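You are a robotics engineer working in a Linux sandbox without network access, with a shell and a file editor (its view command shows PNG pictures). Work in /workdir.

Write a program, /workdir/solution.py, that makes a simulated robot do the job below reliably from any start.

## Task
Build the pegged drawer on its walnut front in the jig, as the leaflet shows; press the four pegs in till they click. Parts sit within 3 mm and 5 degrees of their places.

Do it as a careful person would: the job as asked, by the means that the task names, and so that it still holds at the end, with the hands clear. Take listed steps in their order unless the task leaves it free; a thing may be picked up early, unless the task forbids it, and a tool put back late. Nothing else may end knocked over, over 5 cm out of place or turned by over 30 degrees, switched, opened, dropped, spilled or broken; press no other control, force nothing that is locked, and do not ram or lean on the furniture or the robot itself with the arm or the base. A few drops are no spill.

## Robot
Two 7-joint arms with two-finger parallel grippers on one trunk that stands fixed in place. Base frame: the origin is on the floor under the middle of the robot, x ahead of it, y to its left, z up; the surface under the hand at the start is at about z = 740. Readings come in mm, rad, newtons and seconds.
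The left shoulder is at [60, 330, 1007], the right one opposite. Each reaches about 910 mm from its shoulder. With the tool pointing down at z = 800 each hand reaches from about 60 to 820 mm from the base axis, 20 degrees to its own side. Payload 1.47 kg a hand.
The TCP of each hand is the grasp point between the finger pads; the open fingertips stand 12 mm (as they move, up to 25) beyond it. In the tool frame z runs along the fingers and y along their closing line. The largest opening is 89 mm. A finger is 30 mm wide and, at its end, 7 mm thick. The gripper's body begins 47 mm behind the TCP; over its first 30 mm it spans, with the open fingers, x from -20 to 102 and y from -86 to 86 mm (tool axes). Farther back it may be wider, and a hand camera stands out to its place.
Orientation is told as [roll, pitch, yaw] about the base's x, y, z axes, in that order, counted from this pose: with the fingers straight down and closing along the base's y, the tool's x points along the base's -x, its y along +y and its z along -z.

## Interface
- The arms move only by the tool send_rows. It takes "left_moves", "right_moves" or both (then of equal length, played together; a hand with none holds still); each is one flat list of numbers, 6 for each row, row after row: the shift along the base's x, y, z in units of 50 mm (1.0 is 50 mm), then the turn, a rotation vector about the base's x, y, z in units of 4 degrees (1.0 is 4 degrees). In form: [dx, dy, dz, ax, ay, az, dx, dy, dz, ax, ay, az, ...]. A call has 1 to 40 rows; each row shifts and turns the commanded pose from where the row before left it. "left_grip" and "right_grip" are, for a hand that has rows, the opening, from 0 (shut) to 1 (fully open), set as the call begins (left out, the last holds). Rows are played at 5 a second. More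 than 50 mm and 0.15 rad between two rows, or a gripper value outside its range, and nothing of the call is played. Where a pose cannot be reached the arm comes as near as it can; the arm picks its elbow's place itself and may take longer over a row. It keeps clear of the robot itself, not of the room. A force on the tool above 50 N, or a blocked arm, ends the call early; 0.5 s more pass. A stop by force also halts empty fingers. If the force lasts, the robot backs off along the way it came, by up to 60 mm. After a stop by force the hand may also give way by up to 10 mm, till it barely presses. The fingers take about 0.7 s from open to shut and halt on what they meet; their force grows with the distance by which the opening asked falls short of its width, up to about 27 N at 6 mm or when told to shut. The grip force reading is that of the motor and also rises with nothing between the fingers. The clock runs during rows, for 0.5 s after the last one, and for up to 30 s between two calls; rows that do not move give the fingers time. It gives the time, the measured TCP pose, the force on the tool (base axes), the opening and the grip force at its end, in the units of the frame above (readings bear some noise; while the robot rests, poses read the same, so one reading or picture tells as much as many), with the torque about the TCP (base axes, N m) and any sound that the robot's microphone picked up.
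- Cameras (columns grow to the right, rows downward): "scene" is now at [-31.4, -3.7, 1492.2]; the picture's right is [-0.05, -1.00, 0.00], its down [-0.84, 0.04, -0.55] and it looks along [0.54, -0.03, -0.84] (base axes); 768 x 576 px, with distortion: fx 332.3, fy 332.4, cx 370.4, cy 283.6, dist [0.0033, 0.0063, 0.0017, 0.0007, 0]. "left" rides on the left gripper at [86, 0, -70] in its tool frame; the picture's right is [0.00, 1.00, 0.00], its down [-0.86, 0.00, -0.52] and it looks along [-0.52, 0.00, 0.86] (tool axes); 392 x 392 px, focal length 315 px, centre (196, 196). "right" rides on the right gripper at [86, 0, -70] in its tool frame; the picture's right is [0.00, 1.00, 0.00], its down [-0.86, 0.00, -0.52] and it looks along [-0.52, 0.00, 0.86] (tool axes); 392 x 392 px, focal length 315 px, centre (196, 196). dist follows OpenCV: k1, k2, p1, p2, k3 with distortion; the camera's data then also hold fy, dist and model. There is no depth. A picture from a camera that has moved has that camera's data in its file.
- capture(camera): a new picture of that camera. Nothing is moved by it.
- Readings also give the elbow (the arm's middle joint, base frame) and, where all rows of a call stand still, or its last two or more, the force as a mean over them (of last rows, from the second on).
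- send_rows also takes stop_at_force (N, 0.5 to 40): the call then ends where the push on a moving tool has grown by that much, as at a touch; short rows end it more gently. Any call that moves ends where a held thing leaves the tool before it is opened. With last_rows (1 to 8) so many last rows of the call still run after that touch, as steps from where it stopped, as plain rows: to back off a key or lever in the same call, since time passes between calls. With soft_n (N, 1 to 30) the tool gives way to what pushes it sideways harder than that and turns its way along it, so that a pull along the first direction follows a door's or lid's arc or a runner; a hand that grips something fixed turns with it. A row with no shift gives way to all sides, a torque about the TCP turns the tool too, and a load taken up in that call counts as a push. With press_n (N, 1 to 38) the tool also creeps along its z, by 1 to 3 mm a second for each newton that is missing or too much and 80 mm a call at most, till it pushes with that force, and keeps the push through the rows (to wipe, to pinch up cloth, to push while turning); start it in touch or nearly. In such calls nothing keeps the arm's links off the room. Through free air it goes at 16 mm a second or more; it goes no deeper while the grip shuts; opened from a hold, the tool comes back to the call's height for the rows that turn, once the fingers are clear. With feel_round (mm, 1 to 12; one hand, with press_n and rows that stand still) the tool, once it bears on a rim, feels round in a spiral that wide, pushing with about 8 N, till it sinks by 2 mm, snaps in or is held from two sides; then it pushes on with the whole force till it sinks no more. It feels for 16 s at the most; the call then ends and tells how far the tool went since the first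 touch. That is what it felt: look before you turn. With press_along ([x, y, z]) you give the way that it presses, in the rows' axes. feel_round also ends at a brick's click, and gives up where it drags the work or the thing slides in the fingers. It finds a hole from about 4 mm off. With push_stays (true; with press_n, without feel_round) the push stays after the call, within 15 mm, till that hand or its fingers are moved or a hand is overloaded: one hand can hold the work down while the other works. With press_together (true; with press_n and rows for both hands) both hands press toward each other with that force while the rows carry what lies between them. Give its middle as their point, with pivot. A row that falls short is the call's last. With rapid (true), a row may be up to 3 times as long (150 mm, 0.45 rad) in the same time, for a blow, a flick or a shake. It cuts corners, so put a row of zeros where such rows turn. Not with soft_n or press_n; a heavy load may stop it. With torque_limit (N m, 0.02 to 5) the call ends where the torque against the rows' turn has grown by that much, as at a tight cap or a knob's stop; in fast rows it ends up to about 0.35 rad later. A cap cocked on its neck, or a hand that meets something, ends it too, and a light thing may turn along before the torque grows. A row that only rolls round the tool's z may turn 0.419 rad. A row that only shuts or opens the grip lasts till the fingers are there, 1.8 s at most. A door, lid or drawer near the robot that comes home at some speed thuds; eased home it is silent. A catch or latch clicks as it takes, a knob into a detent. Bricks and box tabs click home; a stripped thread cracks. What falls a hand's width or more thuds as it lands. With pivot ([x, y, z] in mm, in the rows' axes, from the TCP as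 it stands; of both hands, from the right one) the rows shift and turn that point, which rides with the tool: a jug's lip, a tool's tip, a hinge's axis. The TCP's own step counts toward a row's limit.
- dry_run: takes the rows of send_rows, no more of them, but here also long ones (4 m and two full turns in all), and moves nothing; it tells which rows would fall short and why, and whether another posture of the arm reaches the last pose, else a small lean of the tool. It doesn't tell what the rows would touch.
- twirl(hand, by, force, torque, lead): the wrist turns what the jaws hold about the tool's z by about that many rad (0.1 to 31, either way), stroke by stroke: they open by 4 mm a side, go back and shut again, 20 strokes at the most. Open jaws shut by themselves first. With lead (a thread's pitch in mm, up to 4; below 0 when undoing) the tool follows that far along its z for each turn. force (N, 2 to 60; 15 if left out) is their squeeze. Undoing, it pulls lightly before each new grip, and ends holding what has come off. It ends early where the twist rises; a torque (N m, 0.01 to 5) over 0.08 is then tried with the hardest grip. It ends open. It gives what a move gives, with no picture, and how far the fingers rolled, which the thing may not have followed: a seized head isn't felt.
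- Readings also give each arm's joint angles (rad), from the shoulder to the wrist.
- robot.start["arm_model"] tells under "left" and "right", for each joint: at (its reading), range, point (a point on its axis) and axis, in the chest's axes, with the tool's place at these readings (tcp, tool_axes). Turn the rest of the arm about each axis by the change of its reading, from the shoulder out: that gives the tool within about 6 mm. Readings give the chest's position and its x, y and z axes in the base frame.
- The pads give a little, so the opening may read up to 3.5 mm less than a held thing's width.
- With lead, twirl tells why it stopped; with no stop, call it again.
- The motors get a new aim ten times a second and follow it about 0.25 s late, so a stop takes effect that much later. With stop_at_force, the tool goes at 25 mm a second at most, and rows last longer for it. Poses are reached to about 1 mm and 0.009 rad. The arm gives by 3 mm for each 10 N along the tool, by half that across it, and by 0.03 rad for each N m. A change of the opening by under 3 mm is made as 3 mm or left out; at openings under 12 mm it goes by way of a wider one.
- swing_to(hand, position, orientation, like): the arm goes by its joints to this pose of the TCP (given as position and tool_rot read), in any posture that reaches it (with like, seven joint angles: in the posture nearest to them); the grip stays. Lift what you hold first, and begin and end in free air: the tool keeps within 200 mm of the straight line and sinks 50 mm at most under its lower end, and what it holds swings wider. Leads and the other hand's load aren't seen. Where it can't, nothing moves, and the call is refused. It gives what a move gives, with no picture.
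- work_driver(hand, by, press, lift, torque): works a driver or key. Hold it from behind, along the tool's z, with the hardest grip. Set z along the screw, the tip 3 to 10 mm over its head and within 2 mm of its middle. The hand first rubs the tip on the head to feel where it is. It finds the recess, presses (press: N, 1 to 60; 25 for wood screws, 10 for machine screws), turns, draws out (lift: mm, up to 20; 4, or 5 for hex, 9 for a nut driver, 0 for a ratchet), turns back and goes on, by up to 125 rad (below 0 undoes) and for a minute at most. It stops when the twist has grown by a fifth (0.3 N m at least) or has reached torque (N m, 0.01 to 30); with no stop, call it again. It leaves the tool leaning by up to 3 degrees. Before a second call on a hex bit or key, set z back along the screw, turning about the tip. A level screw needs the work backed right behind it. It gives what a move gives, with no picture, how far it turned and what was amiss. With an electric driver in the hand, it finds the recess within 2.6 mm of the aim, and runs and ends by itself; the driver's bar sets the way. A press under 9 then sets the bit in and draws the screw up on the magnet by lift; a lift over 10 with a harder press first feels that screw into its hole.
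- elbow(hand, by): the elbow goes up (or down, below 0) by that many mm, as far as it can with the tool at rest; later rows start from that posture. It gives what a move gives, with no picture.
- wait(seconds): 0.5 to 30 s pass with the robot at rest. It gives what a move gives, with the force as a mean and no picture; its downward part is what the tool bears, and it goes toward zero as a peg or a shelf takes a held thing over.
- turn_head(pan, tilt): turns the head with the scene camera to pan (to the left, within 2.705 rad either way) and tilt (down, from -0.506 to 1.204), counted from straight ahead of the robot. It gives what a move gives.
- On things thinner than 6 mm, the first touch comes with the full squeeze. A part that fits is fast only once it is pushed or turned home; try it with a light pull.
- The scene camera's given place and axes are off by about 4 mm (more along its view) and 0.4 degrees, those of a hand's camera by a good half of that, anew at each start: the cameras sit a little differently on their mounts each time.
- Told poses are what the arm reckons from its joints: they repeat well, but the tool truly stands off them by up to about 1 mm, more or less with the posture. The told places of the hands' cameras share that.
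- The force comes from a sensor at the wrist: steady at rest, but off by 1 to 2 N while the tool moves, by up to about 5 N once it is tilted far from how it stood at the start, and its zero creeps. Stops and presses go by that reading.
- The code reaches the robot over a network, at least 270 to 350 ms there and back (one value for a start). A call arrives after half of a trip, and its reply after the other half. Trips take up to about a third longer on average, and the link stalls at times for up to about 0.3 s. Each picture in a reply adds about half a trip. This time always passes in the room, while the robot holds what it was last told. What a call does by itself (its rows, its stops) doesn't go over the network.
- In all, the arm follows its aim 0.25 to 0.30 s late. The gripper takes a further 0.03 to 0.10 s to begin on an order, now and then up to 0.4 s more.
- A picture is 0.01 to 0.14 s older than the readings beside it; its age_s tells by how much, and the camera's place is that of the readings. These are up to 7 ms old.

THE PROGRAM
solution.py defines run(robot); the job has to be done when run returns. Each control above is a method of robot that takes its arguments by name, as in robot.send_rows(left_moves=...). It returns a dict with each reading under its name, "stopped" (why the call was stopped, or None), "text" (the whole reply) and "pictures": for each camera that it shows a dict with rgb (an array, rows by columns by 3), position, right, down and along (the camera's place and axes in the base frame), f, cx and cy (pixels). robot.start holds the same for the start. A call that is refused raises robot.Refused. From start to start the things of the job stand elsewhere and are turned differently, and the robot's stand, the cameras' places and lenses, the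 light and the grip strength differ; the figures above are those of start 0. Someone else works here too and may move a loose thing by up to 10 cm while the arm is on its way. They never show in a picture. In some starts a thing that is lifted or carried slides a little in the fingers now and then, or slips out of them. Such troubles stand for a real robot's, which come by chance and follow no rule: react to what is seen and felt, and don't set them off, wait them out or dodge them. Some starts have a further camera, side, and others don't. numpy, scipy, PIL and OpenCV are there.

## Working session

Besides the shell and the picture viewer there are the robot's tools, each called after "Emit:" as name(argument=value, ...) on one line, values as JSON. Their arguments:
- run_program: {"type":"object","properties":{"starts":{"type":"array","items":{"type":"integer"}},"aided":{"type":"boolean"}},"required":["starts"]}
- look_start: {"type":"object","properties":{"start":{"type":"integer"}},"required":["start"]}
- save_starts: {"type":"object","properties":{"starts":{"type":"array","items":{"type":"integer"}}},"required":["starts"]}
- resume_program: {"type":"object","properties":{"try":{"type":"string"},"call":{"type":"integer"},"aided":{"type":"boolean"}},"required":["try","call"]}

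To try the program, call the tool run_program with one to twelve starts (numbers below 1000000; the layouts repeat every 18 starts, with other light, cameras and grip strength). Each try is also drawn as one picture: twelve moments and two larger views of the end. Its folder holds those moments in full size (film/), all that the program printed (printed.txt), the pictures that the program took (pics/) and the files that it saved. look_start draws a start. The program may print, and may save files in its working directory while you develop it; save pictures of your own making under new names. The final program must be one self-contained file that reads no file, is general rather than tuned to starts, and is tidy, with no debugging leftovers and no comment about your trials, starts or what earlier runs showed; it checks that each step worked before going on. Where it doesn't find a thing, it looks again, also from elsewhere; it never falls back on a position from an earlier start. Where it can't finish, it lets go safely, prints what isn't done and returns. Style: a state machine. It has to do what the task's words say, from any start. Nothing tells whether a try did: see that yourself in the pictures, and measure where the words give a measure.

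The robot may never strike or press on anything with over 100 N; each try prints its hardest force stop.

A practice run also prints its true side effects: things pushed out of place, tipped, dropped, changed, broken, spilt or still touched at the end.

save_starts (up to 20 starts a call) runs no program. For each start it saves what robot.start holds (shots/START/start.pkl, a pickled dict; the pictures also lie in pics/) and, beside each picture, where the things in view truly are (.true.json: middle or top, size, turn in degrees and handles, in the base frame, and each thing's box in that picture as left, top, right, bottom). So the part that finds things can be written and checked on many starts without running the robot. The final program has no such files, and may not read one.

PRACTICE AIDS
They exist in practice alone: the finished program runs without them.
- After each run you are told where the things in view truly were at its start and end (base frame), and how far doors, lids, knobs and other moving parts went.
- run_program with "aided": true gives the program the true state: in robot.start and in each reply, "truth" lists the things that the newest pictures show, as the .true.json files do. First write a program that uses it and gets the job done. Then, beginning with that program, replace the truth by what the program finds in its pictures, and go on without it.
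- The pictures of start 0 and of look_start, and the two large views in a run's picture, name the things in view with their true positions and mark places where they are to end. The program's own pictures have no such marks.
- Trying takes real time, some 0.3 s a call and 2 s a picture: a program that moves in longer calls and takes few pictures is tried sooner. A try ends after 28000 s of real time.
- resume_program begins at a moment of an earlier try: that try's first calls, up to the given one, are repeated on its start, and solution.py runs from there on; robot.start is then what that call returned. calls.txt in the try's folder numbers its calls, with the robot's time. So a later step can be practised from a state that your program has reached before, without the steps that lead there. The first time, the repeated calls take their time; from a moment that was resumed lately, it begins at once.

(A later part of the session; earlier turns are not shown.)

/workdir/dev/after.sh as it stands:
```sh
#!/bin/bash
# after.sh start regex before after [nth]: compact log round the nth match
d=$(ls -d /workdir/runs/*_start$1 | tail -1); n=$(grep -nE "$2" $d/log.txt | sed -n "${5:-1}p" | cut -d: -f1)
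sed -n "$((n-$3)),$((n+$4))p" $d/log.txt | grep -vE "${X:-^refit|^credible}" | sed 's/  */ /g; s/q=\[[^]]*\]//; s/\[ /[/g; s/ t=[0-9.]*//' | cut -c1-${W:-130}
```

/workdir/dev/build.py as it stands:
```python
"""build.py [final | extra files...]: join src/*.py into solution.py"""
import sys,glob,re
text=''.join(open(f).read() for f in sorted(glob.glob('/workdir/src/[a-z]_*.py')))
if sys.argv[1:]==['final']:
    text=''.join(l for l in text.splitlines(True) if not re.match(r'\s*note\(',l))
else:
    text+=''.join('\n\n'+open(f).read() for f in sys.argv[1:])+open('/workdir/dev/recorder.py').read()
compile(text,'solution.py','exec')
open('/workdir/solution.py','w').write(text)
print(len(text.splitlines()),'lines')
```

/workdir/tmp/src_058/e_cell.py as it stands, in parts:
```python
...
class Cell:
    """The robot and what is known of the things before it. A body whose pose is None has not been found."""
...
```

View /workdir/tmp/m.png

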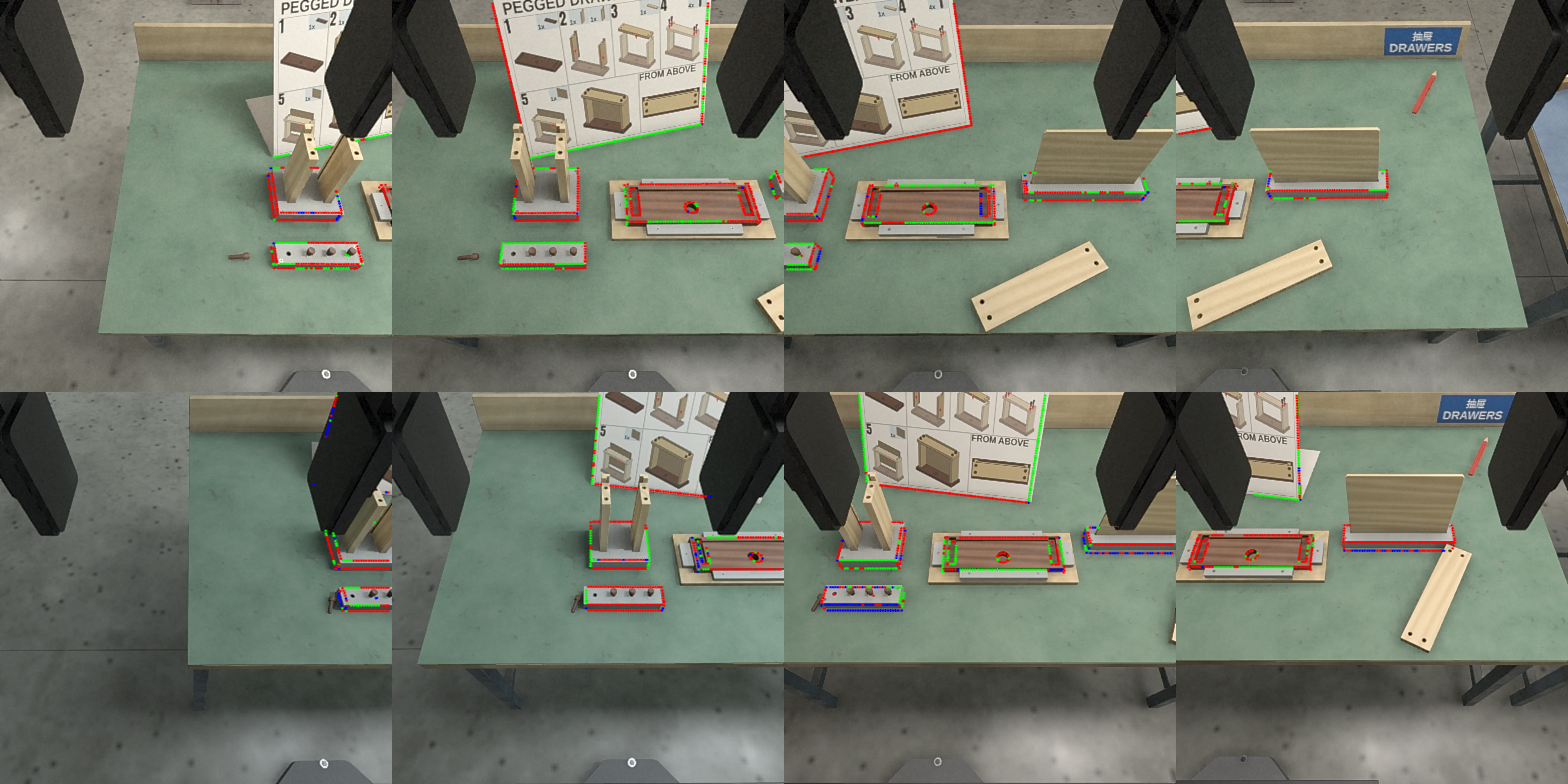

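```bash
cd /workdir; cat > dev/x_headless.py <<'E'
_init = Cell.__init__
def _headless(self, robot):
    _init(self, robot); self.has_head &= 'side' in robot.start['pictures']
Cell.__init__ = _headless
E
python3 dev/build.py dev/x_headless.py; rm -rf tmp/src_058; cp -r src tmp/src_058
```

```text
2520 lines
```

Emit:
run_program(starts=[180,2019,2010,2040,3008,3010,3013,3014,3019,3020,3021,3023], aided=true)

```text
start 180: the program ran to its end; ended at 966 s after 459 calls; force stops 0; side effects: none; picture: runs/058_start180/film.png
truly, at the start (base frame, mm): left maple side middle [515.0, 265.0, 832.0], turned -90.0 degrees; right maple side middle [515.0, 195.0, 831.0], turned -90.0 degrees; housed maple back middle [328.0, -257.0, 748.0], turned -65.0 degrees; sliding plywood bottom middle [528.0, -360.0, 835.0], turned -90.0 degrees; button peg middle [381.0, 370.0, 745.0], turned 164.0 degrees; button peg middle [380.0, 248.0, 763.0], turned -90.0 degrees; button peg middle [380.0, 212.0, 763.0], turned -90.0 degrees; button peg middle [380.0, 176.0, 763.0], turned -90.0 degrees; grooved drawer front middle [480.0, -50.0, 761.0], turned -90.0 degrees
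truly, at the end (base frame, mm): left maple side middle [485.0, 58.0, 847.0], turned -90.0 degrees; right maple side middle [484.0, -158.0, 846.0], turned -90.0 degrees; housed maple back middle [477.0, -50.0, 925.0], turned -90.0 degrees; sliding plywood bottom middle [509.0, -49.0, 852.0], turned -90.0 degrees; button peg middle [493.0, 58.0, 923.0], turned 89.0 degrees; button peg middle [465.0, 58.0, 923.0], turned -90.0 degrees; button peg middle [492.0, -158.0, 923.0], turned 0.0 degrees; button peg middle [464.0, -158.0, 923.0], turned -91.0 degrees
The drawer is built.
cpu 166 s, 100 pictures, 271 moves

start 2019: the program ran to its end; ended at 963 s after 446 calls; force stops 0; side effects: none; picture: runs/058_start2019/film.png
truly, at the start (base frame, mm): left maple side middle [465.0, 315.0, 832.0], turned -90.0 degrees; right maple side middle [465.0, 245.0, 831.0], turned -90.0 degrees; housed maple back middle [330.0, -425.0, 748.0], turned -5.0 degrees; sliding plywood bottom middle [478.0, -310.0, 835.0], turned -90.0 degrees; grooved drawer front middle [430.0, 0.0, 761.0], turned -90.0 degrees; leaflet middle [712.0, 189.0, 873.0], turned -87.0 degrees
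truly, at the end (base frame, mm): left maple side middle [435.0, 107.0, 847.0], turned -90.0 degrees; right maple side middle [435.0, -108.0, 846.0], turned -90.0 degrees; housed maple back middle [427.0, 0.0, 925.0], turned -90.0 degrees; sliding plywood bottom middle [459.0, 0.0, 852.0], turned -90.0 degrees; button peg middle [415.0, 107.0, 923.0], turned -88.0 degrees; button peg middle [443.0, 107.0, 923.0], turned -90.0 degrees; button peg middle [443.0, -108.0, 923.0], turned -90.0 degrees; button peg middle [415.0, -108.0, 923.0], turned -90.0 degrees
The drawer is built.
cpu 158 s, 97 pictures, 264 moves

start 2010: the program ran to its end; ended at 884 s after 422 calls; force stops 0; side effects: none; picture: runs/058_start2010/film.png
truly, at the start (base frame, mm): left maple side middle [515.0, 265.0, 832.0], turned -90.0 degrees; right maple side middle [515.0, 195.0, 831.0], turned -90.0 degrees; housed maple back middle [647.0, -109.0, 748.0], turned -105.0 degrees; sliding plywood bottom middle [528.0, -360.0, 835.0], turned -90.0 degrees; button peg middle [380.0, 284.0, 763.0], turned -90.0 degrees; button peg middle [380.0, 248.0, 763.0], turned -90.0 degrees; button peg middle [380.0, 212.0, 763.0], turned -90.0 degrees; button peg middle [380.0, 176.0, 763.0], turned -90.0 degrees; grooved drawer front middle [480.0, -50.0, 761.0], turned -90.0 degrees
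truly, at the end (base frame, mm): left maple side middle [485.0, 57.0, 847.0], turned -90.0 degrees; right maple side middle [485.0, -158.0, 846.0], turned -90.0 degrees; housed maple back middle [477.0, -50.0, 925.0], turned -90.0 degrees; sliding plywood bottom middle [509.0, -50.0, 852.0], turned -90.0 degrees; button peg middle [465.0, 58.0, 923.0], turned -90.0 degrees; button peg middle [493.0, 58.0, 923.0], turned -90.0 degrees; button peg middle [493.0, -158.0, 923.0], turned 0.0 degrees; button peg middle [465.0, -158.0, 923.0], turned -90.0 degrees
The drawer is built.
cpu 155 s, 93 pictures, 253 moves

start 2040: the program ran to its end; ended at 969 s after 469 calls; force stops 0; side effects: none; picture: runs/058_start2040/film.png
truly, at the start (base frame, mm): left maple side middle [465.0, 365.0, 832.0], turned -90.0 degrees; right maple side middle [465.0, 295.0, 831.0], turned -90.0 degrees; housed maple back middle [299.0, -75.0, 748.0], turned 103.0 degrees; sliding plywood bottom middle [478.0, -260.0, 835.0], turned -90.0 degrees; button peg middle [343.0, 425.0, 745.0], turned -139.0 degrees; button peg middle [330.0, 348.0, 763.0], turned -90.0 degrees; button peg middle [330.0, 312.0, 763.0], turned -90.0 degrees; button peg middle [330.0, 276.0, 763.0], turned -90.0 degrees; grooved drawer front middle [430.0, 50.0, 761.0], turned -90.0 degrees; leaflet middle [622.0, 156.0, 873.0], turned -88.0 degrees
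truly, at the end (base frame, mm): left maple side middle [435.0, 158.0, 847.0], turned -90.0 degrees; right maple side middle [435.0, -58.0, 846.0], turned -90.0 degrees; housed maple back middle [427.0, 50.0, 925.0], turned -90.0 degrees; sliding plywood bottom middle [459.0, 50.0, 852.0], turned -90.0 degrees; button peg middle [444.0, 158.0, 923.0], turned 59.0 degrees; button peg middle [416.0, 158.0, 923.0], turned -90.0 degrees; button peg middle [443.0, -58.0, 923.0], turned -90.0 degrees; button peg middle [415.0, -58.0, 923.0], turned -90.0 degrees
shift: neither hand can get at the peg as it lies
The drawer is built.
cpu 224 s, 100 pictures, 272 moves

start 3008: the program ran to its end; ended at 1004 s after 481 calls; force stops 0; side effects: none; picture: runs/058_start3008/film.png
truly, at the start (base frame, mm): left maple side middle [615.0, 265.0, 832.0], turned -90.0 degrees; right maple side middle [615.0, 195.0, 831.0], turned -90.0 degrees; housed maple back middle [508.0, -489.0, 748.0], turned -114.0 degrees; sliding plywood bottom middle [628.0, -360.0, 835.0], turned -90.0 degrees; button peg middle [532.0, 347.0, 745.0], turned 59.0 degrees; button peg middle [480.0, 248.0, 763.0], turned -90.0 degrees; button peg middle [480.0, 212.0, 763.0], turned -90.0 degrees; button peg middle [480.0, 176.0, 763.0], turned -90.0 degrees; grooved drawer front middle [580.0, -50.0, 761.0], turned -90.0 degrees
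truly, at the end (base frame, mm): left maple side middle [585.0, 57.0, 847.0], turned -90.0 degrees; right maple side middle [585.0, -158.0, 846.0], turned -90.0 degrees; housed maple back middle [577.0, -50.0, 924.0], turned -90.0 degrees; sliding plywood bottom middle [609.0, -50.0, 852.0], turned -90.0 degrees; button peg middle [594.0, 58.0, 923.0], turned 173.0 degrees; button peg middle [566.0, 57.0, 923.0], turned -89.0 degrees; button peg middle [593.0, -158.0, 923.0], turned -30.0 degrees; button peg middle [565.0, -158.0, 923.0], turned -60.0 degrees
seat: the right side does not go into its housing
The drawer is built.
cpu 166 s, 108 pictures, 279 moves

start 3010: the program ran to its end; ended at 964 s after 459 calls; force stops 0; side effects: none; picture: runs/058_start3010/film.png
truly, at the start (base frame, mm): left maple side middle [565.0, 415.0, 832.0], turned -90.0 degrees; right maple side middle [565.0, 345.0, 831.0], turned -90.0 degrees; housed maple back middle [729.0, -96.0, 748.0], turned 61.0 degrees; sliding plywood bottom middle [578.0, -210.0, 835.0], turned -90.0 degrees; button peg middle [430.0, 434.0, 763.0], turned -90.0 degrees; button peg middle [430.0, 398.0, 763.0], turned -90.0 degrees; button peg middle [430.0, 362.0, 763.0], turned -90.0 degrees; button peg middle [372.0, 299.0, 745.0], turned 134.0 degrees; grooved drawer front middle [530.0, 100.0, 761.0], turned -90.0 degrees
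truly, at the end (base frame, mm): left maple side middle [535.0, 208.0, 847.0], turned -90.0 degrees; right maple side middle [534.0, -8.0, 846.0], turned -90.0 degrees; housed maple back middle [527.0, 100.0, 925.0], turned -90.0 degrees; sliding plywood bottom middle [559.0, 100.0, 852.0], turned -90.0 degrees; button peg middle [515.0, 208.0, 923.0], turned -90.0 degrees; button peg middle [543.0, -8.0, 923.0], turned -91.0 degrees; button peg middle [515.0, -7.0, 923.0], turned -90.0 degrees; button peg middle [543.0, 208.0, 923.0], turned 68.0 degrees
The drawer is built.
cpu 156 s, 98 pictures, 273 moves

start 3013: the program ran to its end; ended at 1011 s after 466 calls; force stops 0; side effects: none; picture: runs/058_start3013/film.png
truly, at the start (base frame, mm): left maple side middle [465.0, 315.0, 832.0], turned -90.0 degrees; right maple side middle [465.0, 245.0, 831.0], turned -90.0 degrees; housed maple back middle [356.0, -374.0, 748.0], turned 97.0 degrees; sliding plywood bottom middle [478.0, -310.0, 835.0], turned -90.0 degrees; button peg middle [330.0, 334.0, 763.0], turned -90.0 degrees; button peg middle [330.0, 298.0, 763.0], turned -90.0 degrees; button peg middle [330.0, 262.0, 763.0], turned -90.0 degrees; button peg middle [258.0, 121.0, 745.0], turned -55.0 degrees; grooved drawer front middle [430.0, 0.0, 761.0], turned -90.0 degrees; leaflet middle [707.0, 80.0, 873.0], turned -92.0 degrees
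truly, at the end (base frame, mm): left maple side middle [435.0, 108.0, 847.0], turned -90.0 degrees; right maple side middle [435.0, -108.0, 846.0], turned -90.0 degrees; housed maple back middle [427.0, 0.0, 925.0], turned -90.0 degrees; sliding plywood bottom middle [459.0, 0.0, 852.0], turned -90.0 degrees; button peg middle [415.0, 108.0, 923.0], turned -90.0 degrees; button peg middle [443.0, -108.0, 923.0], turned -90.0 degrees; button peg middle [415.0, -108.0, 923.0], turned -90.0 degrees; button peg middle [443.0, 108.0, 923.0], turned 61.0 degrees
The drawer is built.
cpu 177 s, 100 pictures, 274 moves

start 3014: the program ran to its end; ended at 986 s after 482 calls; force stops 0; side effects: none; picture: runs/058_start3014/film.png
truly, at the start (base frame, mm): left maple side middle [515.0, 315.0, 832.0], turned -90.0 degrees; right maple side middle [515.0, 245.0, 831.0], turned -90.0 degrees; housed maple back middle [317.0, -81.0, 748.0], turned -76.0 degrees; sliding plywood bottom middle [528.0, -310.0, 835.0], turned -90.0 degrees; button peg middle [380.0, 334.0, 763.0], turned -90.0 degrees; button peg middle [380.0, 298.0, 763.0], turned -90.0 degrees; button peg middle [380.0, 262.0, 763.0], turned -90.0 degrees; button peg middle [451.0, 196.0, 745.0], turned 77.0 degrees; grooved drawer front middle [480.0, 0.0, 761.0], turned -90.0 degrees; leaflet middle [716.0, 72.0, 873.0], turned -105.0 degrees
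truly, at the end (base frame, mm): left maple side middle [485.0, 107.0, 847.0], turned -90.0 degrees; right maple side middle [484.0, -108.0, 846.0], turned -90.0 degrees; housed maple back middle [477.0, 0.0, 925.0], turned -90.0 degrees; sliding plywood bottom middle [509.0, 0.0, 852.0], turned -90.0 degrees; button peg middle [465.0, 107.0, 923.0], turned -91.0 degrees; button peg middle [493.0, -108.0, 923.0], turned -90.0 degrees; button peg middle [465.0, -108.0, 923.0], turned -90.0 degrees; button peg middle [493.0, 107.0, 924.0], turned 147.0 degrees
The drawer is built.
cpu 171 s, 104 pictures, 280 moves

start 3019: the program ran to its end; ended at 1283 s after 593 calls; force stops 0; side effects: none; picture: runs/058_start3019/film.png
truly, at the start (base frame, mm): left maple side middle [465.0, 365.0, 832.0], turned -90.0 degrees; right maple side middle [465.0, 295.0, 831.0], turned -90.0 degrees; housed maple back middle [293.0, -71.0, 748.0], turned -70.0 degrees; sliding plywood bottom middle [478.0, -260.0, 835.0], turned -90.0 degrees; button peg middle [330.0, 384.0, 763.0], turned -90.0 degrees; button peg middle [330.0, 348.0, 763.0], turned -90.0 degrees; button peg middle [330.0, 312.0, 763.0], turned -90.0 degrees; button peg middle [330.0, 240.0, 745.0], turned 72.0 degrees; grooved drawer front middle [430.0, 50.0, 761.0], turned -90.0 degrees; leaflet middle [725.0, 169.0, 873.0], turned -89.0 degrees
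truly, at the end (base frame, mm): left maple side middle [435.0, 158.0, 846.0], turned -90.0 degrees; right maple side middle [434.0, -57.0, 846.0], turned -90.0 degrees; housed maple back middle [426.0, 50.0, 924.0], turned -90.0 degrees; sliding plywood bottom middle [459.0, 50.0, 852.0], turned -90.0 degrees; button peg middle [415.0, 158.0, 923.0], turned -89.0 degrees; button peg middle [443.0, -57.0, 923.0], turned -90.0 degrees; button peg middle [415.0, -57.0, 923.0], turned -90.0 degrees; button peg middle [443.0, 158.0, 923.0], turned -62.0 degrees
seat: the peg slipped out of the fingers
The drawer is built.
cpu 212 s, 113 pictures, 347 moves

start 3020: the program ran to its end; ended at 1080 s after 488 calls; force stops 0; side effects: none; picture: runs/058_start3020/film.png
truly, at the start (base frame, mm): left maple side middle [615.0, 115.0, 832.0], turned -90.0 degrees; right maple side middle [615.0, 45.0, 831.0], turned -90.0 degrees; housed maple back middle [484.0, -586.0, 748.0], turned -27.0 degrees; sliding plywood bottom middle [628.0, -510.0, 835.0], turned -90.0 degrees; button peg middle [470.0, 172.0, 745.0], turned 90.0 degrees; button peg middle [480.0, 98.0, 763.0], turned -90.0 degrees; button peg middle [480.0, 62.0, 763.0], turned -90.0 degrees; button peg middle [480.0, 26.0, 763.0], turned -90.0 degrees; grooved drawer front middle [580.0, -200.0, 761.0], turned -90.0 degrees
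truly, at the end (base frame, mm): left maple side middle [585.0, -92.0, 847.0], turned -90.0 degrees; right maple side middle [585.0, -307.0, 846.0], turned -90.0 degrees; housed maple back middle [577.0, -200.0, 925.0], turned -90.0 degrees; sliding plywood bottom middle [609.0, -200.0, 852.0], turned -90.0 degrees; button peg middle [593.0, -92.0, 923.0], turned 22.0 degrees; button peg middle [565.0, -92.0, 923.0], turned -60.0 degrees; button peg middle [593.0, -307.0, 923.0], turned -62.0 degrees; button peg middle [565.0, -307.0, 923.0], turned -90.0 degrees
shift: the peg slipped out of the fingers
The drawer is built.
cpu 219 s, 102 pictures, 286 moves

start 3021: the program ran to its end; ended at 918 s after 442 calls; force stops 0; side effects: none; picture: runs/058_start3021/film.png
truly, at the start (base frame, mm): left maple side middle [615.0, 265.0, 832.0], turned -90.0 degrees; right maple side middle [615.0, 195.0, 831.0], turned -90.0 degrees; housed maple back middle [510.0, -407.0, 748.0], turned 76.0 degrees; sliding plywood bottom middle [628.0, -360.0, 835.0], turned -90.0 degrees; button peg middle [419.0, 271.0, 745.0], turned -45.0 degrees; button peg middle [480.0, 248.0, 763.0], turned -90.0 degrees; button peg middle [480.0, 212.0, 763.0], turned -90.0 degrees; button peg middle [480.0, 176.0, 763.0], turned -90.0 degrees; grooved drawer front middle [580.0, -50.0, 761.0], turned -90.0 degrees; leaflet middle [823.0, 239.0, 873.0], turned -100.0 degrees
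truly, at the end (base frame, mm): left maple side middle [585.0, 57.0, 847.0], turned -90.0 degrees; right maple side middle [584.0, -158.0, 846.0], turned -90.0 degrees; housed maple back middle [577.0, -50.0, 925.0], turned -90.0 degrees; sliding plywood bottom middle [609.0, -51.0, 852.0], turned -90.0 degrees; button peg middle [593.0, 57.0, 923.0], turned 163.0 degrees; button peg middle [565.0, 57.0, 923.0], turned -90.0 degrees; button peg middle [593.0, -158.0, 923.0], turned -30.0 degrees; button peg middle [565.0, -158.0, 923.0], turned -61.0 degrees
The drawer is built.
cpu 162 s, 100 pictures, 257 moves

start 3023: the program ran to its end; ended at 1212 s after 579 calls; force stops 0; side effects: none; picture: runs/058_start3023/film.png
truly, at the start (base frame, mm): left maple side middle [465.0, 315.0, 832.0], turned -90.0 degrees; right maple side middle [465.0, 245.0, 831.0], turned -90.0 degrees; housed maple back middle [342.0, -348.0, 748.0], turned -116.0 degrees; sliding plywood bottom middle [478.0, -310.0, 835.0], turned -90.0 degrees; button peg middle [257.0, 340.0, 745.0], turned -29.0 degrees; button peg middle [330.0, 298.0, 763.0], turned -90.0 degrees; button peg middle [330.0, 262.0, 763.0], turned -90.0 degrees; button peg middle [330.0, 226.0, 763.0], turned -90.0 degrees; grooved drawer front middle [430.0, 0.0, 761.0], turned -90.0 degrees; leaflet middle [646.0, 262.0, 873.0], turned -84.0 degrees
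truly, at the end (base frame, mm): left maple side middle [435.0, 108.0, 847.0], turned -90.0 degrees; right maple side middle [435.0, -107.0, 846.0], turned -90.0 degrees; housed maple back middle [427.0, 0.0, 924.0], turned -90.0 degrees; sliding plywood bottom middle [459.0, 1.0, 852.0], turned -90.0 degrees; button peg middle [443.0, 108.0, 923.0], turned 64.0 degrees; button peg middle [415.0, 108.0, 923.0], turned -90.0 degrees; button peg middle [443.0, -107.0, 923.0], turned -90.0 degrees; button peg middle [415.0, -107.0, 923.0], turned -89.0 degrees
shift: the right hand has no clear way
The drawer is built.
cpu 203 s, 122 pictures, 331 moves
```

```bash
cd /workdir; W=140 X='^refit|^ pic' dev/after.sh 2040 'TROUBLE' 16 16 1; echo -----; W=140 X='^refit|^ *pic' dev/after.sh 3008 'TROUBLE' 24 22 1
```

```text
plan peg left 12.33 [0. -22.72 38.05 -94.83 -94.83 -48.32]
plan peg left 10.21 [0. 22.12 40.73 101.5 101.5 -41.01]
plan peg left 10.01 [0. 20.63 43.45 107.91 107.91 -32.99]
plan peg left 13.59 [-0. 22.12 40.73 101.5 101.5 -41.01]
plan peg right 9.22 [-22.72 -0. 38.05 -160.38 0. -81.72]
plan peg right 9.49 [-22.72 -0. 38.05 -160.38 0. -81.72]
plan peg left 11.29 [0. 22.72 38.05 94.83 -94.83 48.32]
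plan peg left 9.84 [0. 20.63 43.45 107.91 107.91 -32.99]
plan peg left 10.87 [-0. 22.72 38.05 94.83 94.83 -48.32]
plan peg right 9.59 [-20.63 0. 43.45 -0. 146. 0. ]
plan peg right 9.93 [-0. -20.63 43.45 -107.91 107.91 32.99]
plan peg right 10.42 [-20.63 -0. 43.45 -0. 146. 0. ]
plan peg left 12.91 [0. 22.72 38.05 94.83 94.83 -48.32]
plan peg right 11.75 [-22.72 -0. 38.05 -160.38 0. -81.72]
plan peg right 10.66 [-22.12 -0. 40.73 -0. 136. 0. ]
plan peg right 12.13 [-22.72 -0. 38.05 -160.38 0. -81.72]
TROUBLE neither hand can get at the peg as it lies
 send r p=[624. -114.8 962.7] tilt=[30.1 0.1] yaw=120.0 F=[-0.2, 0.4, -1.2] w=88.7  
 send l p=[322. 522.6 1069.9] tilt=[-30. -0.] yaw=99.9 F=[-1.4, -2.0, -0.3] w=88.7  
 swing l p=[329.7 329.2 1069.9] tilt=[0.1 -0.1] yaw=39.7 F=[-0.4, -0.7, -0.1] w=88.7  
 send l p=[328.8 329.9 881.2] tilt=[-0. 0.2] yaw=40.4 F=[-0.1, -0.6, 0.0] w=88.7  
 pic 75 left
 send l p=[328.5 330.1 1070.2] tilt=[-0.1 0.1] yaw=40.4 F=[-0.3, -0.7, -0.2] w=88.7  
 swing l p=[149.9 710.5 1107.2] tilt=[-0.2 0.1] yaw=-99.7 F=[-0.2, -0.8, 0.0] w=88.7  
 send r p=[624. -114.2 1070. ] tilt=[30.1 0.1] yaw=120.0 F=[-0.2, 0.5, -1.0] w=88.7  
 swing r p=[148.7 -708.9 1106.8] tilt=[-0.1 -0.3] yaw=99.9 F=[-0.1, 0.4, -1.0] w=88.7  
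 pic 76 scene
 swing l p=[334.2 432.5 1069.6] tilt=[-13.1 -7.5] yaw=120.1 F=[0.0, -1.2, -0.1] w=88.7  
 send l p=[333.7 432.9 1025.5] tilt=[-13. -7.4] yaw=120.1 F=[0.2, -1.3, 0.3] w=88.7  
 pic 77 left
blob peg [340.7 430.72 740. ]
 send l p=[340.2 485.7 832. ] tilt=[-30. -0.] yaw=99.9 F=[-1.5, -2.1, -0.2] w=88.7  
 pic 78 left
-----
credible right side 0.88 193 1.00 0.00
 send l p=[592. 194.8 946.8] tilt=[-0.4 -20.2] yaw=179.7 F=[0.2, 0.1, 0.0] w=34.6  
 send l p=[611.4 195.4 895.4] tilt=[-0.4 -20.2] yaw=179.7 F=[0.0, 0.0, 0.2] w=34.6  
 send l p=[611.1 195.3 895.3] tilt=[-0.4 -20.2] yaw=179.7 F=[-0.1, -0.1, 0.0] w=14.9  
 send l p=[611.1 194.5 971.1] tilt=[-0.4 -20.2] yaw=179.7 F=[0.1, 0.0, -1.2] w=14.9  
 send l p=[581.1 -158.8 970.9] tilt=[-0.4 -20.2] yaw=179.7 F=[0.1, 0.0, -0.9] w=14.9  
measure right side [585.39 -158.85 821.9 0.02 0.08 -0.45] 12 in hand moved [-0.43 0.82 0.6 0.34 0.3 -0.07]
credible right side 0.86 503 1.00 0.00
 send l p=[581. -158.1 924. ] tilt=[-0.6 -20.3] yaw=180.0 F=[0.3, -0.1, -1.0] w=14.9  
measure right side [585.48 -158.97 774.74 -0.21 -0.1 -0.19] 1 in hand moved [0.05 -0.28 -0.28 -0.01 -0.12 -0.01]
credible right side 0.85 558 1.00 0.00
 send l p=[581.4 -158.6 923.2] tilt=[-0.6 -20.3] yaw=180.0 F=[0.4, -0.1, -1.0] w=14.9  
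 send l p=[581.2 -158.4 919.3] tilt=[-0.6 -20.3] yaw=180.0 F=[0.3, -0.1, 0.4] w=14.9  stopped in row 4 (left hand): the force on the tool ch
 send l p=[581.1 -157.5 918.8] tilt=[-0.6 -20.9] yaw=-178.0 F=[-1.2, -1.4, 7.6] w=14.9  
felt None
measure right side [585.83 -159.64 768.56 -0.74 -0.11 1.61] 1 in hand moved [-1.49 0.53 -1.03 0.21 0.64 -0.09]
credible right side 0.84 510 1.00 0.00
side [0.75 -1.69 7.1 -0.74 -0.11 1.73]
TROUBLE the right side does not go into its housing
 send l p=[581.4 -154.1 930.7] tilt=[-0. -20.4] yaw=-178.7 F=[0.2, -0.5, -1.1] w=15.2  
 send l p=[580.7 -158.1 985.8] tilt=[-0.4 -20.4] yaw=-179.8 F=[-0.2, -0.1, -1.0] w=14.9  
measure right side [584.05 -159.58 837.7 -0.62 0.82 -0.15] 2 in hand moved [0.04 -1.29 2.19 -0.68 0.4 -0.07]
credible right side 0.85 482 1.00 0.00
 send l p=[580.5 -158.2 922.4] tilt=[0. -21.] yaw=-179.9 F=[0.1, -0.3, -0.7] w=14.9  
measure right side [584.62 -158.8 774.11 -0.17 0.22 -0.13] 1 in hand moved [-0.86 -0.37 -0.23 -0.03 0.03 0.01]
credible right side 0.84 544 1.00 0.00
 send l p=[580.5 -158.2 921.1] tilt=[0.5 -21. ] yaw=-179.9 F=[0.0, -0.1, -0.9] w=14.9  
 send l p=[580.7 -157.6 909.6] tilt=[0.2 -21.4] yaw=-179.9 F=[0.2, 0.3, 2.4] w=14.9  
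measure right side [585.43 -157.74 759.21 0.05 -0.21 0. ] 1 in hand moved [-0.28 0.17 -2.12 0.12 -0.09 0.09]
credible right side 0.87 474 1.00 0.00
side [0.34 0.21 -2.25 0.05 -0.21 0.11]
 send l p=[580.8 -157.6 907.6] tilt=[0.2 -21.4] yaw=-179.9 F=[0.1, -0.1, 0.0] w=35.3  
 send l p=[561. -158. 959.1] tilt=[0.2 -21.4] yaw=-179.9 F=[0.1, 0.0, -0.3] w=35.3  
```

```bash
cd /workdir && python3 dev/build.py final && python3 dev/lint.py; wc -l solution.py; awk 'length>140' solution.py | wc -l; grep -n "headless\|truth\|open(\|pickle\|np.load\|imread" solution.py | head
```

```text
2433 lines
unused def choose 2361
unused def check 2399
unused def recover 2406
unused def finish 2419
unused arg edges eye 158
unused arg edges place 507
unused arg cost pose 2203
longest 139 0
1025 def open(self, width):
2002 arm.open(self.grip.opening)
2343 print(f'{state.name.lower()}: {trouble}')
2426 print(f'finish: {trouble}')
2428 print(f'Not done: {", ".join(missing)}.' if missing else 'The drawer is built.')
2433 solution.py
0
1025:    def open(self, width):
2002:        arm.open(self.grip.opening)
```

Emit:
run_program(starts=[180,2019])

```text
start 180: the program ran to its end; ended at 946 s after 463 calls; force stops 0; side effects: none; picture: runs/059_start180/film.png
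truly, at the start (base frame, mm): left maple side middle [515.0, 265.0, 832.0], turned -90.0 degrees; right maple side middle [515.0, 195.0, 831.0], turned -90.0 degrees; housed maple back middle [328.0, -257.0, 748.0], turned -65.0 degrees; sliding plywood bottom middle [528.0, -360.0, 835.0], turned -90.0 degrees; button peg middle [381.0, 370.0, 745.0], turned 164.0 degrees; button peg middle [380.0, 248.0, 763.0], turned -90.0 degrees; button peg middle [380.0, 212.0, 763.0], turned -90.0 degrees; button peg middle [380.0, 176.0, 763.0], turned -90.0 degrees; grooved drawer front middle [480.0, -50.0, 761.0], turned -90.0 degrees
truly, at the end (base frame, mm): left maple side middle [485.0, 57.0, 847.0], turned -90.0 degrees; right maple side middle [485.0, -158.0, 846.0], turned -90.0 degrees; housed maple back middle [477.0, -50.0, 925.0], turned -90.0 degrees; sliding plywood bottom middle [509.0, -50.0, 852.0], turned -90.0 degrees; button peg middle [494.0, 57.0, 923.0], turned 106.0 degrees; button peg middle [466.0, 58.0, 923.0], turned -90.0 degrees; button peg middle [493.0, -158.0, 923.0], turned 0.0 degrees; button peg middle [465.0, -158.0, 923.0], turned -117.0 degrees
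The drawer is built.

start 2019: the program ran to its end; ended at 948 s after 449 calls; force stops 0; side effects: none; picture: runs/059_start2019/film.png
truly, at the start (base frame, mm): left maple side middle [465.0, 315.0, 832.0], turned -90.0 degrees; right maple side middle [465.0, 245.0, 831.0], turned -90.0 degrees; housed maple back middle [330.0, -425.0, 748.0], turned -5.0 degrees; sliding plywood bottom middle [478.0, -310.0, 835.0], turned -90.0 degrees; grooved drawer front middle [430.0, 0.0, 761.0], turned -90.0 degrees; leaflet middle [712.0, 189.0, 873.0], turned -87.0 degrees
truly, at the end (base frame, mm): left maple side middle [435.0, 108.0, 847.0], turned -90.0 degrees; right maple side middle [434.0, -107.0, 846.0], turned -90.0 degrees; housed maple back middle [427.0, 0.0, 924.0], turned -90.0 degrees; sliding plywood bottom middle [459.0, 0.0, 852.0], turned -90.0 degrees; button peg middle [415.0, 108.0, 923.0], turned -90.0 degrees; button peg middle [443.0, 108.0, 923.0], turned -91.0 degrees; button peg middle [442.0, -107.0, 923.0], turned -91.0 degrees; button peg middle [414.0, -107.0, 923.0], turned -90.0 degrees
The drawer is built.
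```

```bash
cd /workdir && sed -n 1,420p solution.py
```

```text
"""Build the pegged drawer on its front in the jig.

The parts are found by their colours in wide pictures and then measured by fitting their edges in close
pictures of the hand cameras. While one hand seats a part, the other one watches the joint.
Lengths are in mm and forces in N; angles are in degrees unless a name says rad.
"""
import enum
import functools
import itertools

import cv2
import numpy as np
from scipy.ndimage import maximum_filter1d
from scipy.optimize import least_squares
from scipy.spatial import cKDTree
from scipy.spatial.transform import Rotation

X, Y, Z = np.eye(3)
TABLE = 740.0


class Trouble(Exception):
    """A step did not work as planned."""


# ---------------------------------------------------------------- geometry

def norm(vector):
    return np.linalg.norm(vector, axis=-1)


def unit(vector):
    return vector / np.maximum(norm(vector), 1e-9)[..., None]


def turn(vector):
    """The rotation matrix of a rotation vector in degrees."""
    return Rotation.from_rotvec(np.radians(vector)).as_matrix()


def turn_of(matrix):
    return np.degrees(Rotation.from_matrix(matrix).as_rotvec())


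def turn_between(a, b):
    """The shortest rotation vector that takes direction a to direction b."""
    axis = np.cross(a, b)
    return unit(axis) * np.degrees(np.arctan2(norm(axis), np.dot(a, b)))


def angle_between(a, b):
    return np.degrees(np.arctan2(norm(np.cross(a, b)), np.dot(a, b)))


def heading(vector):
    return np.degrees(np.arctan2(vector[1], vector[0]))


def level(angle):
    """The level direction with that heading."""
    return turn(angle * Z) @ X


def raised_direction(azimuth, elevation):
    return turn(azimuth * Z) @ turn(-elevation * Y) @ X


def wrap(angle):
    return (angle + 180) % 360 - 180


def span(half, step):
    count = int(round(half / step))
    return np.arange(-count, count + 1) * step


class Pose:
    """A rigid placement with origin p and axes R. Calling it places points; adding shifts it."""

    def __init__(self, p=(0, 0, 0), R=None):
        self.p = np.array(p, float)
        self.R = np.eye(3) if R is None else np.array(R, float)

    def __call__(self, points):
        return np.asarray(points, float) @ self.R.T + self.p

    def __matmul__(self, other):
        return Pose(self(other.p), self.R @ other.R)

    def __add__(self, shift):
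        return Pose(self.p + shift, self.R)

    def __sub__(self, shift):
        return Pose(self.p - shift, self.R)

    def local(self, points):
        return (np.asarray(points, float) - self.p) @ self.R

    def inverse(self):
        return Pose(-self.p @ self.R, self.R.T)

    def turned(self, vector, about=None):
        about = self.p if about is None else about
        R = turn(vector)
        return Pose(about + R @ (self.p - about), R @ self.R)

    def stepped(self, step, frame):
        """This pose after a shift and turn (six numbers) along and about the axes of frame."""
        return self.turned(frame.R @ step[3:], frame.p) + frame.R @ step[:3]

    def way_to(self, other):
        return other.p - self.p, turn_of(other.R @ self.R.T)

    def near(self, other, shift, angle):
        way = self.way_to(other)
        return bool(norm(way[0]) <= shift and norm(way[1]) <= angle)

    def blend(self, other, share):
        shift, rotation = self.way_to(other)
        return self.turned(share * rotation) + share * shift


def placed(point, yaw=0.0):
    return Pose(point, turn(yaw * Z))


def lattice(low, high, step):
    """Points on the faces of a box, at most step apart."""
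    marks = [np.linspace(a, b, int(np.ceil((b - a) / step)) + 1) for a, b in zip(low, high)]
    points = np.stack(np.meshgrid(*marks), -1).reshape(-1, 3)
    return points[((points == low) | (points == high)).any(1)]


def circle(centre, radius):
    """Points and tangents of a level circle."""
    angles = np.linspace(0, 2 * np.pi, int(5 * radius), endpoint=False)
    out = np.stack([np.cos(angles), np.sin(angles), 0 * angles], 1)
    return centre + radius * out, np.cross(Z, out)


class Block:
    """A box (x0, x1, y0, y1, z0, z1) with disjoint boxes cut from it and holes (x, y, z, radius).

    Edges where the function vague is true are not looked for in pictures.
    """

    def __init__(self, box, cuts=(), holes=(), vague=None, colour=None):
        self.vague, self.colour = vague, colour
        self.boxes = np.array([box, *cuts], float).reshape(-1, 3, 2)
        self.low, self.high = self.boxes[0].T
        self.holes = np.array(holes, float).reshape(-1, 4)
        self.sampled = None

    def solid(self, points):
        within = ((points[..., None, :] > self.boxes[..., 0]) & (points[..., None, :] < self.boxes[..., 1])).all(-1)
        return within[..., 0] & ~within[..., 1:].any(-1)

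    def edges(self, eye):
        """Points and tangents along the sharp edges."""
        if self.sampled is None:
            marks = [np.unique(self.boxes[:, k]) for k in range(3)]
            pieces = [circle(hole[:3], hole[3]) for hole in self.holes]
            for k in range(3):
                along, first, second = np.roll(np.eye(3), -k, 0)
                steps = np.arange(self.low[k] + 0.53, self.high[k], 1.0)[:, None] * along
                for a, b in itertools.product(marks[(k + 1) % 3], marks[(k + 2) % 3]):
                    points = steps + a * first + b * second
                    filled = sum(self.solid(points + 0.01 * (i * first + j * second)).astype(int)
                                 for i in (-1, 1) for j in (-1, 1))
                    points = points[filled % 2 == 1]
                    pieces.append((points, 0 * points + along))
            points, tangents = (np.vstack(piece) for piece in zip(*pieces))
            sharp = ~self.vague(*points.T) if self.vague else slice(None)
            self.sampled = points[sharp], tangents[sharp]
        return self.sampled

    def skin(self, step):
        return lattice(self.low, self.high, step)

    def passage(self, points, eye):
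        """How far the sight line from each point to the eye runs through the material."""
        rays = eye - points
        rays = np.where(abs(rays) < 1e-9, 1e-9, rays)
        cross = (self.boxes[None] - points[:, None, :, None]) / rays[:, None, :, None]
        inside = (cross.max(3).min(2).clip(0, 1) - cross.min(3).max(2).clip(0, 1)).clip(0)
        return (inside[:, 0] - inside[:, 1:].sum(1)) * norm(rays)

    def distance(self, points):
        out = np.maximum(self.low - points, points - self.high)
        return norm(out.clip(0)) + out.max(-1).clip(None, 0)


class Turned:
    """A solid of revolution about z, given by the (z, radius) corners of its profile."""

    def __init__(self, profile, rims, colour):
        self.colour = colour
        self.heights, self.radii = np.array(profile, float).T
        self.low = np.array([-self.radii.max(), -self.radii.max(), self.heights[0]])
        self.high = np.array([self.radii.max(), self.radii.max(), self.heights[-1]])
        self.rims = [circle(self.heights[i] * Z, self.radii[i]) for i in rims]

    def radius(self, height):
        return np.interp(height, self.heights, self.radii, left=0, right=0)

    def solid(self, points):
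        return norm(points[..., :2]) < self.radius(points[..., 2])

    def edges(self, eye):
        """Points and tangents along the rims and along the outline as the eye sees it."""
        heights = np.arange(self.low[2] + 0.5, self.high[2], 1.0)
        heights = heights[abs(self.radius(heights + 0.4) - self.radius(heights - 0.4)) < 0.1]
        across = self.radius(heights)[:, None] * unit(np.cross(Z, eye))
        pieces = self.rims + [(heights[:, None] * Z + way * across, 0 * across + Z) for way in (-1, 1)]
        return tuple(np.vstack(piece) for piece in zip(*pieces))

    def skin(self, step):
        heights = np.linspace(self.low[2], self.high[2], int((self.high[2] - self.low[2]) / step) + 2)
        return np.vstack([heights[:, None] * Z + self.radius(heights)[:, None] * level(way) for way in range(0, 360, 45)])

    def passage(self, points, eye):
        rays = unit(eye - points)
        reach = norm(self.high - self.low) / 2
        nearest = (((self.low + self.high) / 2 - points) * rays).sum(1)
        steps = nearest[:, None] + span(reach, 0.5)
        trail = points[:, None] + steps[..., None] * rays[:, None]
        return 0.5 * ((norm(trail[..., :2]) < self.radius(trail[..., 2]) - 0.1) & (steps > 0)).sum(1)

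    def distance(self, points):
        height = points[..., 2].clip(self.low[2], self.high[2])
        out, beyond = norm(points[..., :2]) - self.radius(height), abs(points[..., 2] - height)
        return np.where(beyond > 0, np.hypot(out.clip(0), beyond), out)


class Body:
    """A shape at a pose."""

    def __init__(self, name, shape, pose=None):
        self.name, self.shape, self.pose = name, shape, pose
        self.rest = None    # the pose at which it was seen to stand for good

    def middle(self):
        return self.pose((self.shape.low + self.shape.high) / 2)

    def corners(self):
        return self.pose(list(itertools.product(*zip(self.shape.low, self.shape.high))))

    def skin(self):
        return self.pose(self.shape.skin(self.size() / 14))

    def size(self):
        return norm(self.shape.high - self.shape.low)

    def long_axis(self):
        return int(np.argmax(self.shape.high - self.shape.low))

    def upright(self):
        return self.pose.R[2, 2] > 0.95

    def distance(self, points):
        return self.shape.distance(self.pose.local(points))


# ---------------------------------------------------------------- the drawer's parts
# Each part's axes are those of the finished drawer: x toward the grooves, y along the front, z up.

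PITCH = 107.5               # from the drawer's middle to the middle of a side
HOUSING_DEPTH = 9.0
SHOULDER = 161.0            # the height of a side under the back
PEG_LENGTH, PEG_SHANK = 38.0, 28.0
PEG_SLOPE = 6.0             # of a peg that lies on the table
PEG_ROWS = (-15.0, 13.5)    # the pegs' places along x, from the middle of the front

FRONT = Block((-42, 42, -125, 125, -18, 0),
              [(-28.4, 38.4, way * PITCH - 7.9, way * PITCH + 7.9, -HOUSING_DEPTH, 0) for way in (-1, 1)]
              + [(26.1, 31.9, 7.9 - PITCH, PITCH - 7.9, -6, 0)], [(-12, 0, 0, 12)], lambda x, y, z: z < -9.5, 'walnut')
SIDES = {way: Block((-33, 33, -7.5, 7.5, 0, 171),
                    [(-33, 21, -7.5, 7.5, SHOULDER, 171), (21, 27, *sorted((-7.5 * way, -1.5 * way)), 0, 171)],
                    [(row - 5, 0, SHOULDER, 4.3) for row in PEG_ROWS], colour='maple') for way in (1, -1)}
BACK = Block((-29, 29, -122, 122, -15, 0),
             [(-25.6, 29, way * PITCH - 8.1, way * PITCH + 8.1, -15, -10) for way in (-1, 1)],
             [(row + 3, way * PITCH, z, 4.3) for row in PEG_ROWS for way in (-1, 1) for z in (0, -10)], colour='maple')
BOTTOM = Block((-2.5, 2.5, -105.5, 105.5, -89, 89), vague=lambda x, y, z: (abs(y) > 100) & (z < -83), colour='maple')
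PEG = Turned([(0, 3), (1.5, 4), (PEG_SHANK, 4), (PEG_SHANK + 0.01, 6.5), (37, 6.5), (PEG_LENGTH, 5.5)],
             rims=(0, 3, 5), colour='walnut')

# The fixtures have their origins on the table. The leaflet's origin is the middle of its foot.
JIG = Block((-66, 66, -155, 155, 0, 12), colour='maple')
JIG_BARS = [Block((-62, 62, -90, 90, 12, 24), colour='grey'), Block((-30, 30, -145, 145, 12, 24), colour='grey')]
SIDE_STAND = Block((-59, 47, -61.5, 61.5, 0, 30), colour='grey')
BOTTOM_STAND = Block((-24, 24, -120, 120, 0, 30), colour='grey')
RACK_HOLES = (-54, -18, 18, 54)
RACK = Block((-20, 20, -75.5, 75.5, 0, 24), holes=[(0, y, 24, 4.3) for y in RACK_HOLES], colour='grey')
LEAFLET = Block((0, 4, -210, 210, 0, 306))
RAIL = Block((-4, 30, -700, 700, 0, 110))
LEAFLET_PROP = Block((110, 193, -210, 210, 0, 190))


# ---------------------------------------------------------------- pictures

GAMMA = 2.2     # the light at a pixel is its value to this power


class View:
    """A picture with its camera, which truly stands a small step (slack) off its told pose."""

    def __init__(self, picture, mount=None, screens=()):
        axes = Rotation.from_matrix(np.array([picture['right'], picture['down'], picture['along']]).T).as_matrix()
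        self.place(Pose(picture['position'], axes) @ (mount or Pose()))
        self.focal = np.array([picture['f'], picture.get('fy', picture['f'])])
        self.centre = np.array([picture['cx'], picture['cy']]) - 0.5
        self.screens = list(screens)
        image = np.ascontiguousarray(picture['rgb'])
        if picture.get('dist') is not None:
            lens = np.array([[self.focal[0], 0, self.centre[0]], [0, self.focal[1], self.centre[1]], [0, 0, 1]])
            image = cv2.undistort(image, lens, np.array(picture['dist'], float))
        self.image = image.astype(np.float32)
        self.size = np.array(image.shape[1::-1])
        self.slopes, self.colours = {}, None

    def place(self, told, slack=np.zeros(6)):
        self.told, self.slack, self.pose = told, np.array(slack), told.stepped(slack, told)

    def project(self, points):
        local = self.pose.local(points)
        return self.centre + self.focal * local[..., :2] / np.maximum(local[..., 2:], 1)

    def ray(self, pixels):
        flat = (np.asarray(pixels, float) - self.centre) / self.focal
        return unit(np.concatenate([flat, np.ones_like(flat[..., :1])], -1)) @ self.pose.R.T

    def land(self, pixels, height):
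        """Where the pixels' rays meet that height."""
        rays = self.ray(pixels)
        return self.pose.p + rays * (height - self.pose.p[2]) / rays[..., 2:]

    def frames(self, points, margin=3):
        pixels = self.project(points)
        return ((pixels > margin) & (pixels < self.size - 1 - margin)).all(-1) & (self.pose.local(points)[..., 2] > 20)

    def shows(self, points, bodies):
        """Which points lie in the picture with none of the bodies or grippers before them."""
        shown = self.frames(points)
        shown[shown] = in_sight(points[shown], self.pose.p, [*bodies, *self.screens])
        return shown

    def contrast(self, pixels, normals, blur):
        """How sharply the light changes at the pixels along the normals. In light, unlike in pixel values, blur shifts no edge."""
        if blur not in self.slopes:
            smooth = cv2.GaussianBlur(self.image ** GAMMA / GAMMA, (0, 0), blur)
            self.slopes[blur] = [cv2.Scharr(smooth, -1, *way, scale=np.hypot(blur, 0.7) / 32) for way in ((1, 0), (0, 1))]
        across, down = (sample(slope, pixels, cv2.INTER_CUBIC) for slope in self.slopes[blur])
        return norm(across * normals[..., :1] + down * normals[..., 1:])

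    def grain(self, pixels):
        """The least contrast that counts as an edge at these pixels."""
        brightness = sample(self.image, pixels).mean(-1) + 5
        return 0.2 * np.sqrt(brightness + 5) * brightness ** (GAMMA - 1)


def in_sight(points, eye, bodies):
    """Which points have none of the bodies between them and the eye."""
    free = np.ones(len(points), bool)
    if len(points):
        centre = points.mean(0)
        line, spread = np.linspace(centre, eye, 12), norm(points - centre).max() + norm(eye - centre) / 22
        for body in bodies:
            if body.distance(line).min() < spread:
                free[free] = body.shape.passage(body.pose.local(points[free]), body.pose.local(eye)) < 0.6
    return free


def sample(image, pixels, method=cv2.INTER_LINEAR, outside=0.0):
    flat = np.asarray(pixels, np.float32).reshape(-1, 2)
    padded = np.resize(flat, (len(flat) // 1024 + 1, 1024, 2))
    values = cv2.remap(image, padded, None, method, borderValue=outside)
    return values.reshape(-1, *image.shape[2:])[:len(flat)].reshape(*pixels.shape[:-1], *image.shape[2:])


def picture_normals(view, points, tangents):
    along = view.project(points + 0.5 * tangents) - view.project(points - 0.5 * tangents)
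    return unit(along)[..., ::-1] * (-1, 1), norm(along)


def outline(view, body, others=(), spacing=2.5):
    """Points and tangents of the body's edges that the view shows, clear of one another."""
    points, tangents = body.shape.edges(body.pose.local(view.pose.p))
    points, tangents = body.pose(points), tangents @ body.pose.R.T
    shown = view.shows(points, [body] + [other for other in others if other is not body])
    points, tangents = points[shown], tangents[shown]
    if len(points) < 2:
        return points, tangents
    pixels = view.project(points)
    normals, _ = picture_normals(view, points, tangents)
    keep = np.ones(len(points), bool)
    i, j = cKDTree(pixels).query_pairs(2.2, output_type='ndarray').T
    crowded = abs(((pixels[i] - pixels[j]) * normals[i]).sum(1)) > 0.7
    keep[i[crowded]] = keep[j[crowded]] = False
    _, first = np.unique(np.floor(pixels[keep] / spacing), axis=0, return_index=True)
    return points[keep][first], tangents[keep][first]


def edge_offsets(view, points, tangents, reach):
    """For each point, the normal in the picture and how far along it the best edge lies (nan: none)."""
    normals, _ = picture_normals(view, points, tangents)
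    steps = span(reach + 0.5, 0.5)
    trail = view.project(points)[:, None] + steps[:, None] * normals[:, None]
    sideways = normals[:, None, ::-1] * (1, -1)
    profile = sum(view.contrast(trail + k * sideways, normals[:, None], 0.7) for k in (-1, 0, 1)) / 3
    before, here, after = profile[:, :-2], profile[:, 1:-1], profile[:, 2:]
    sharpness = here / view.grain(trail[:, 1:-1])
    merit = np.sqrt(sharpness) * np.exp(-(steps[1:-1] / reach) ** 2) * ((here >= before) & (here > after) & (sharpness > 1))
    best = np.arange(len(points)), merit.argmax(1)
    bend = np.minimum(before[best] - 2 * here[best] + after[best], -1e-9)
    offsets = steps[1:-1][best[1]] + 0.25 * (before[best] - after[best]) / bend
    return normals, np.where(merit[best] > 0, offsets, np.nan), sharpness[best]


def agreement(views, body, others=(), ends=False):
    """The share of the body's visible edges, or of those across its length, that the pictures confirm, and the number of points tried."""
```

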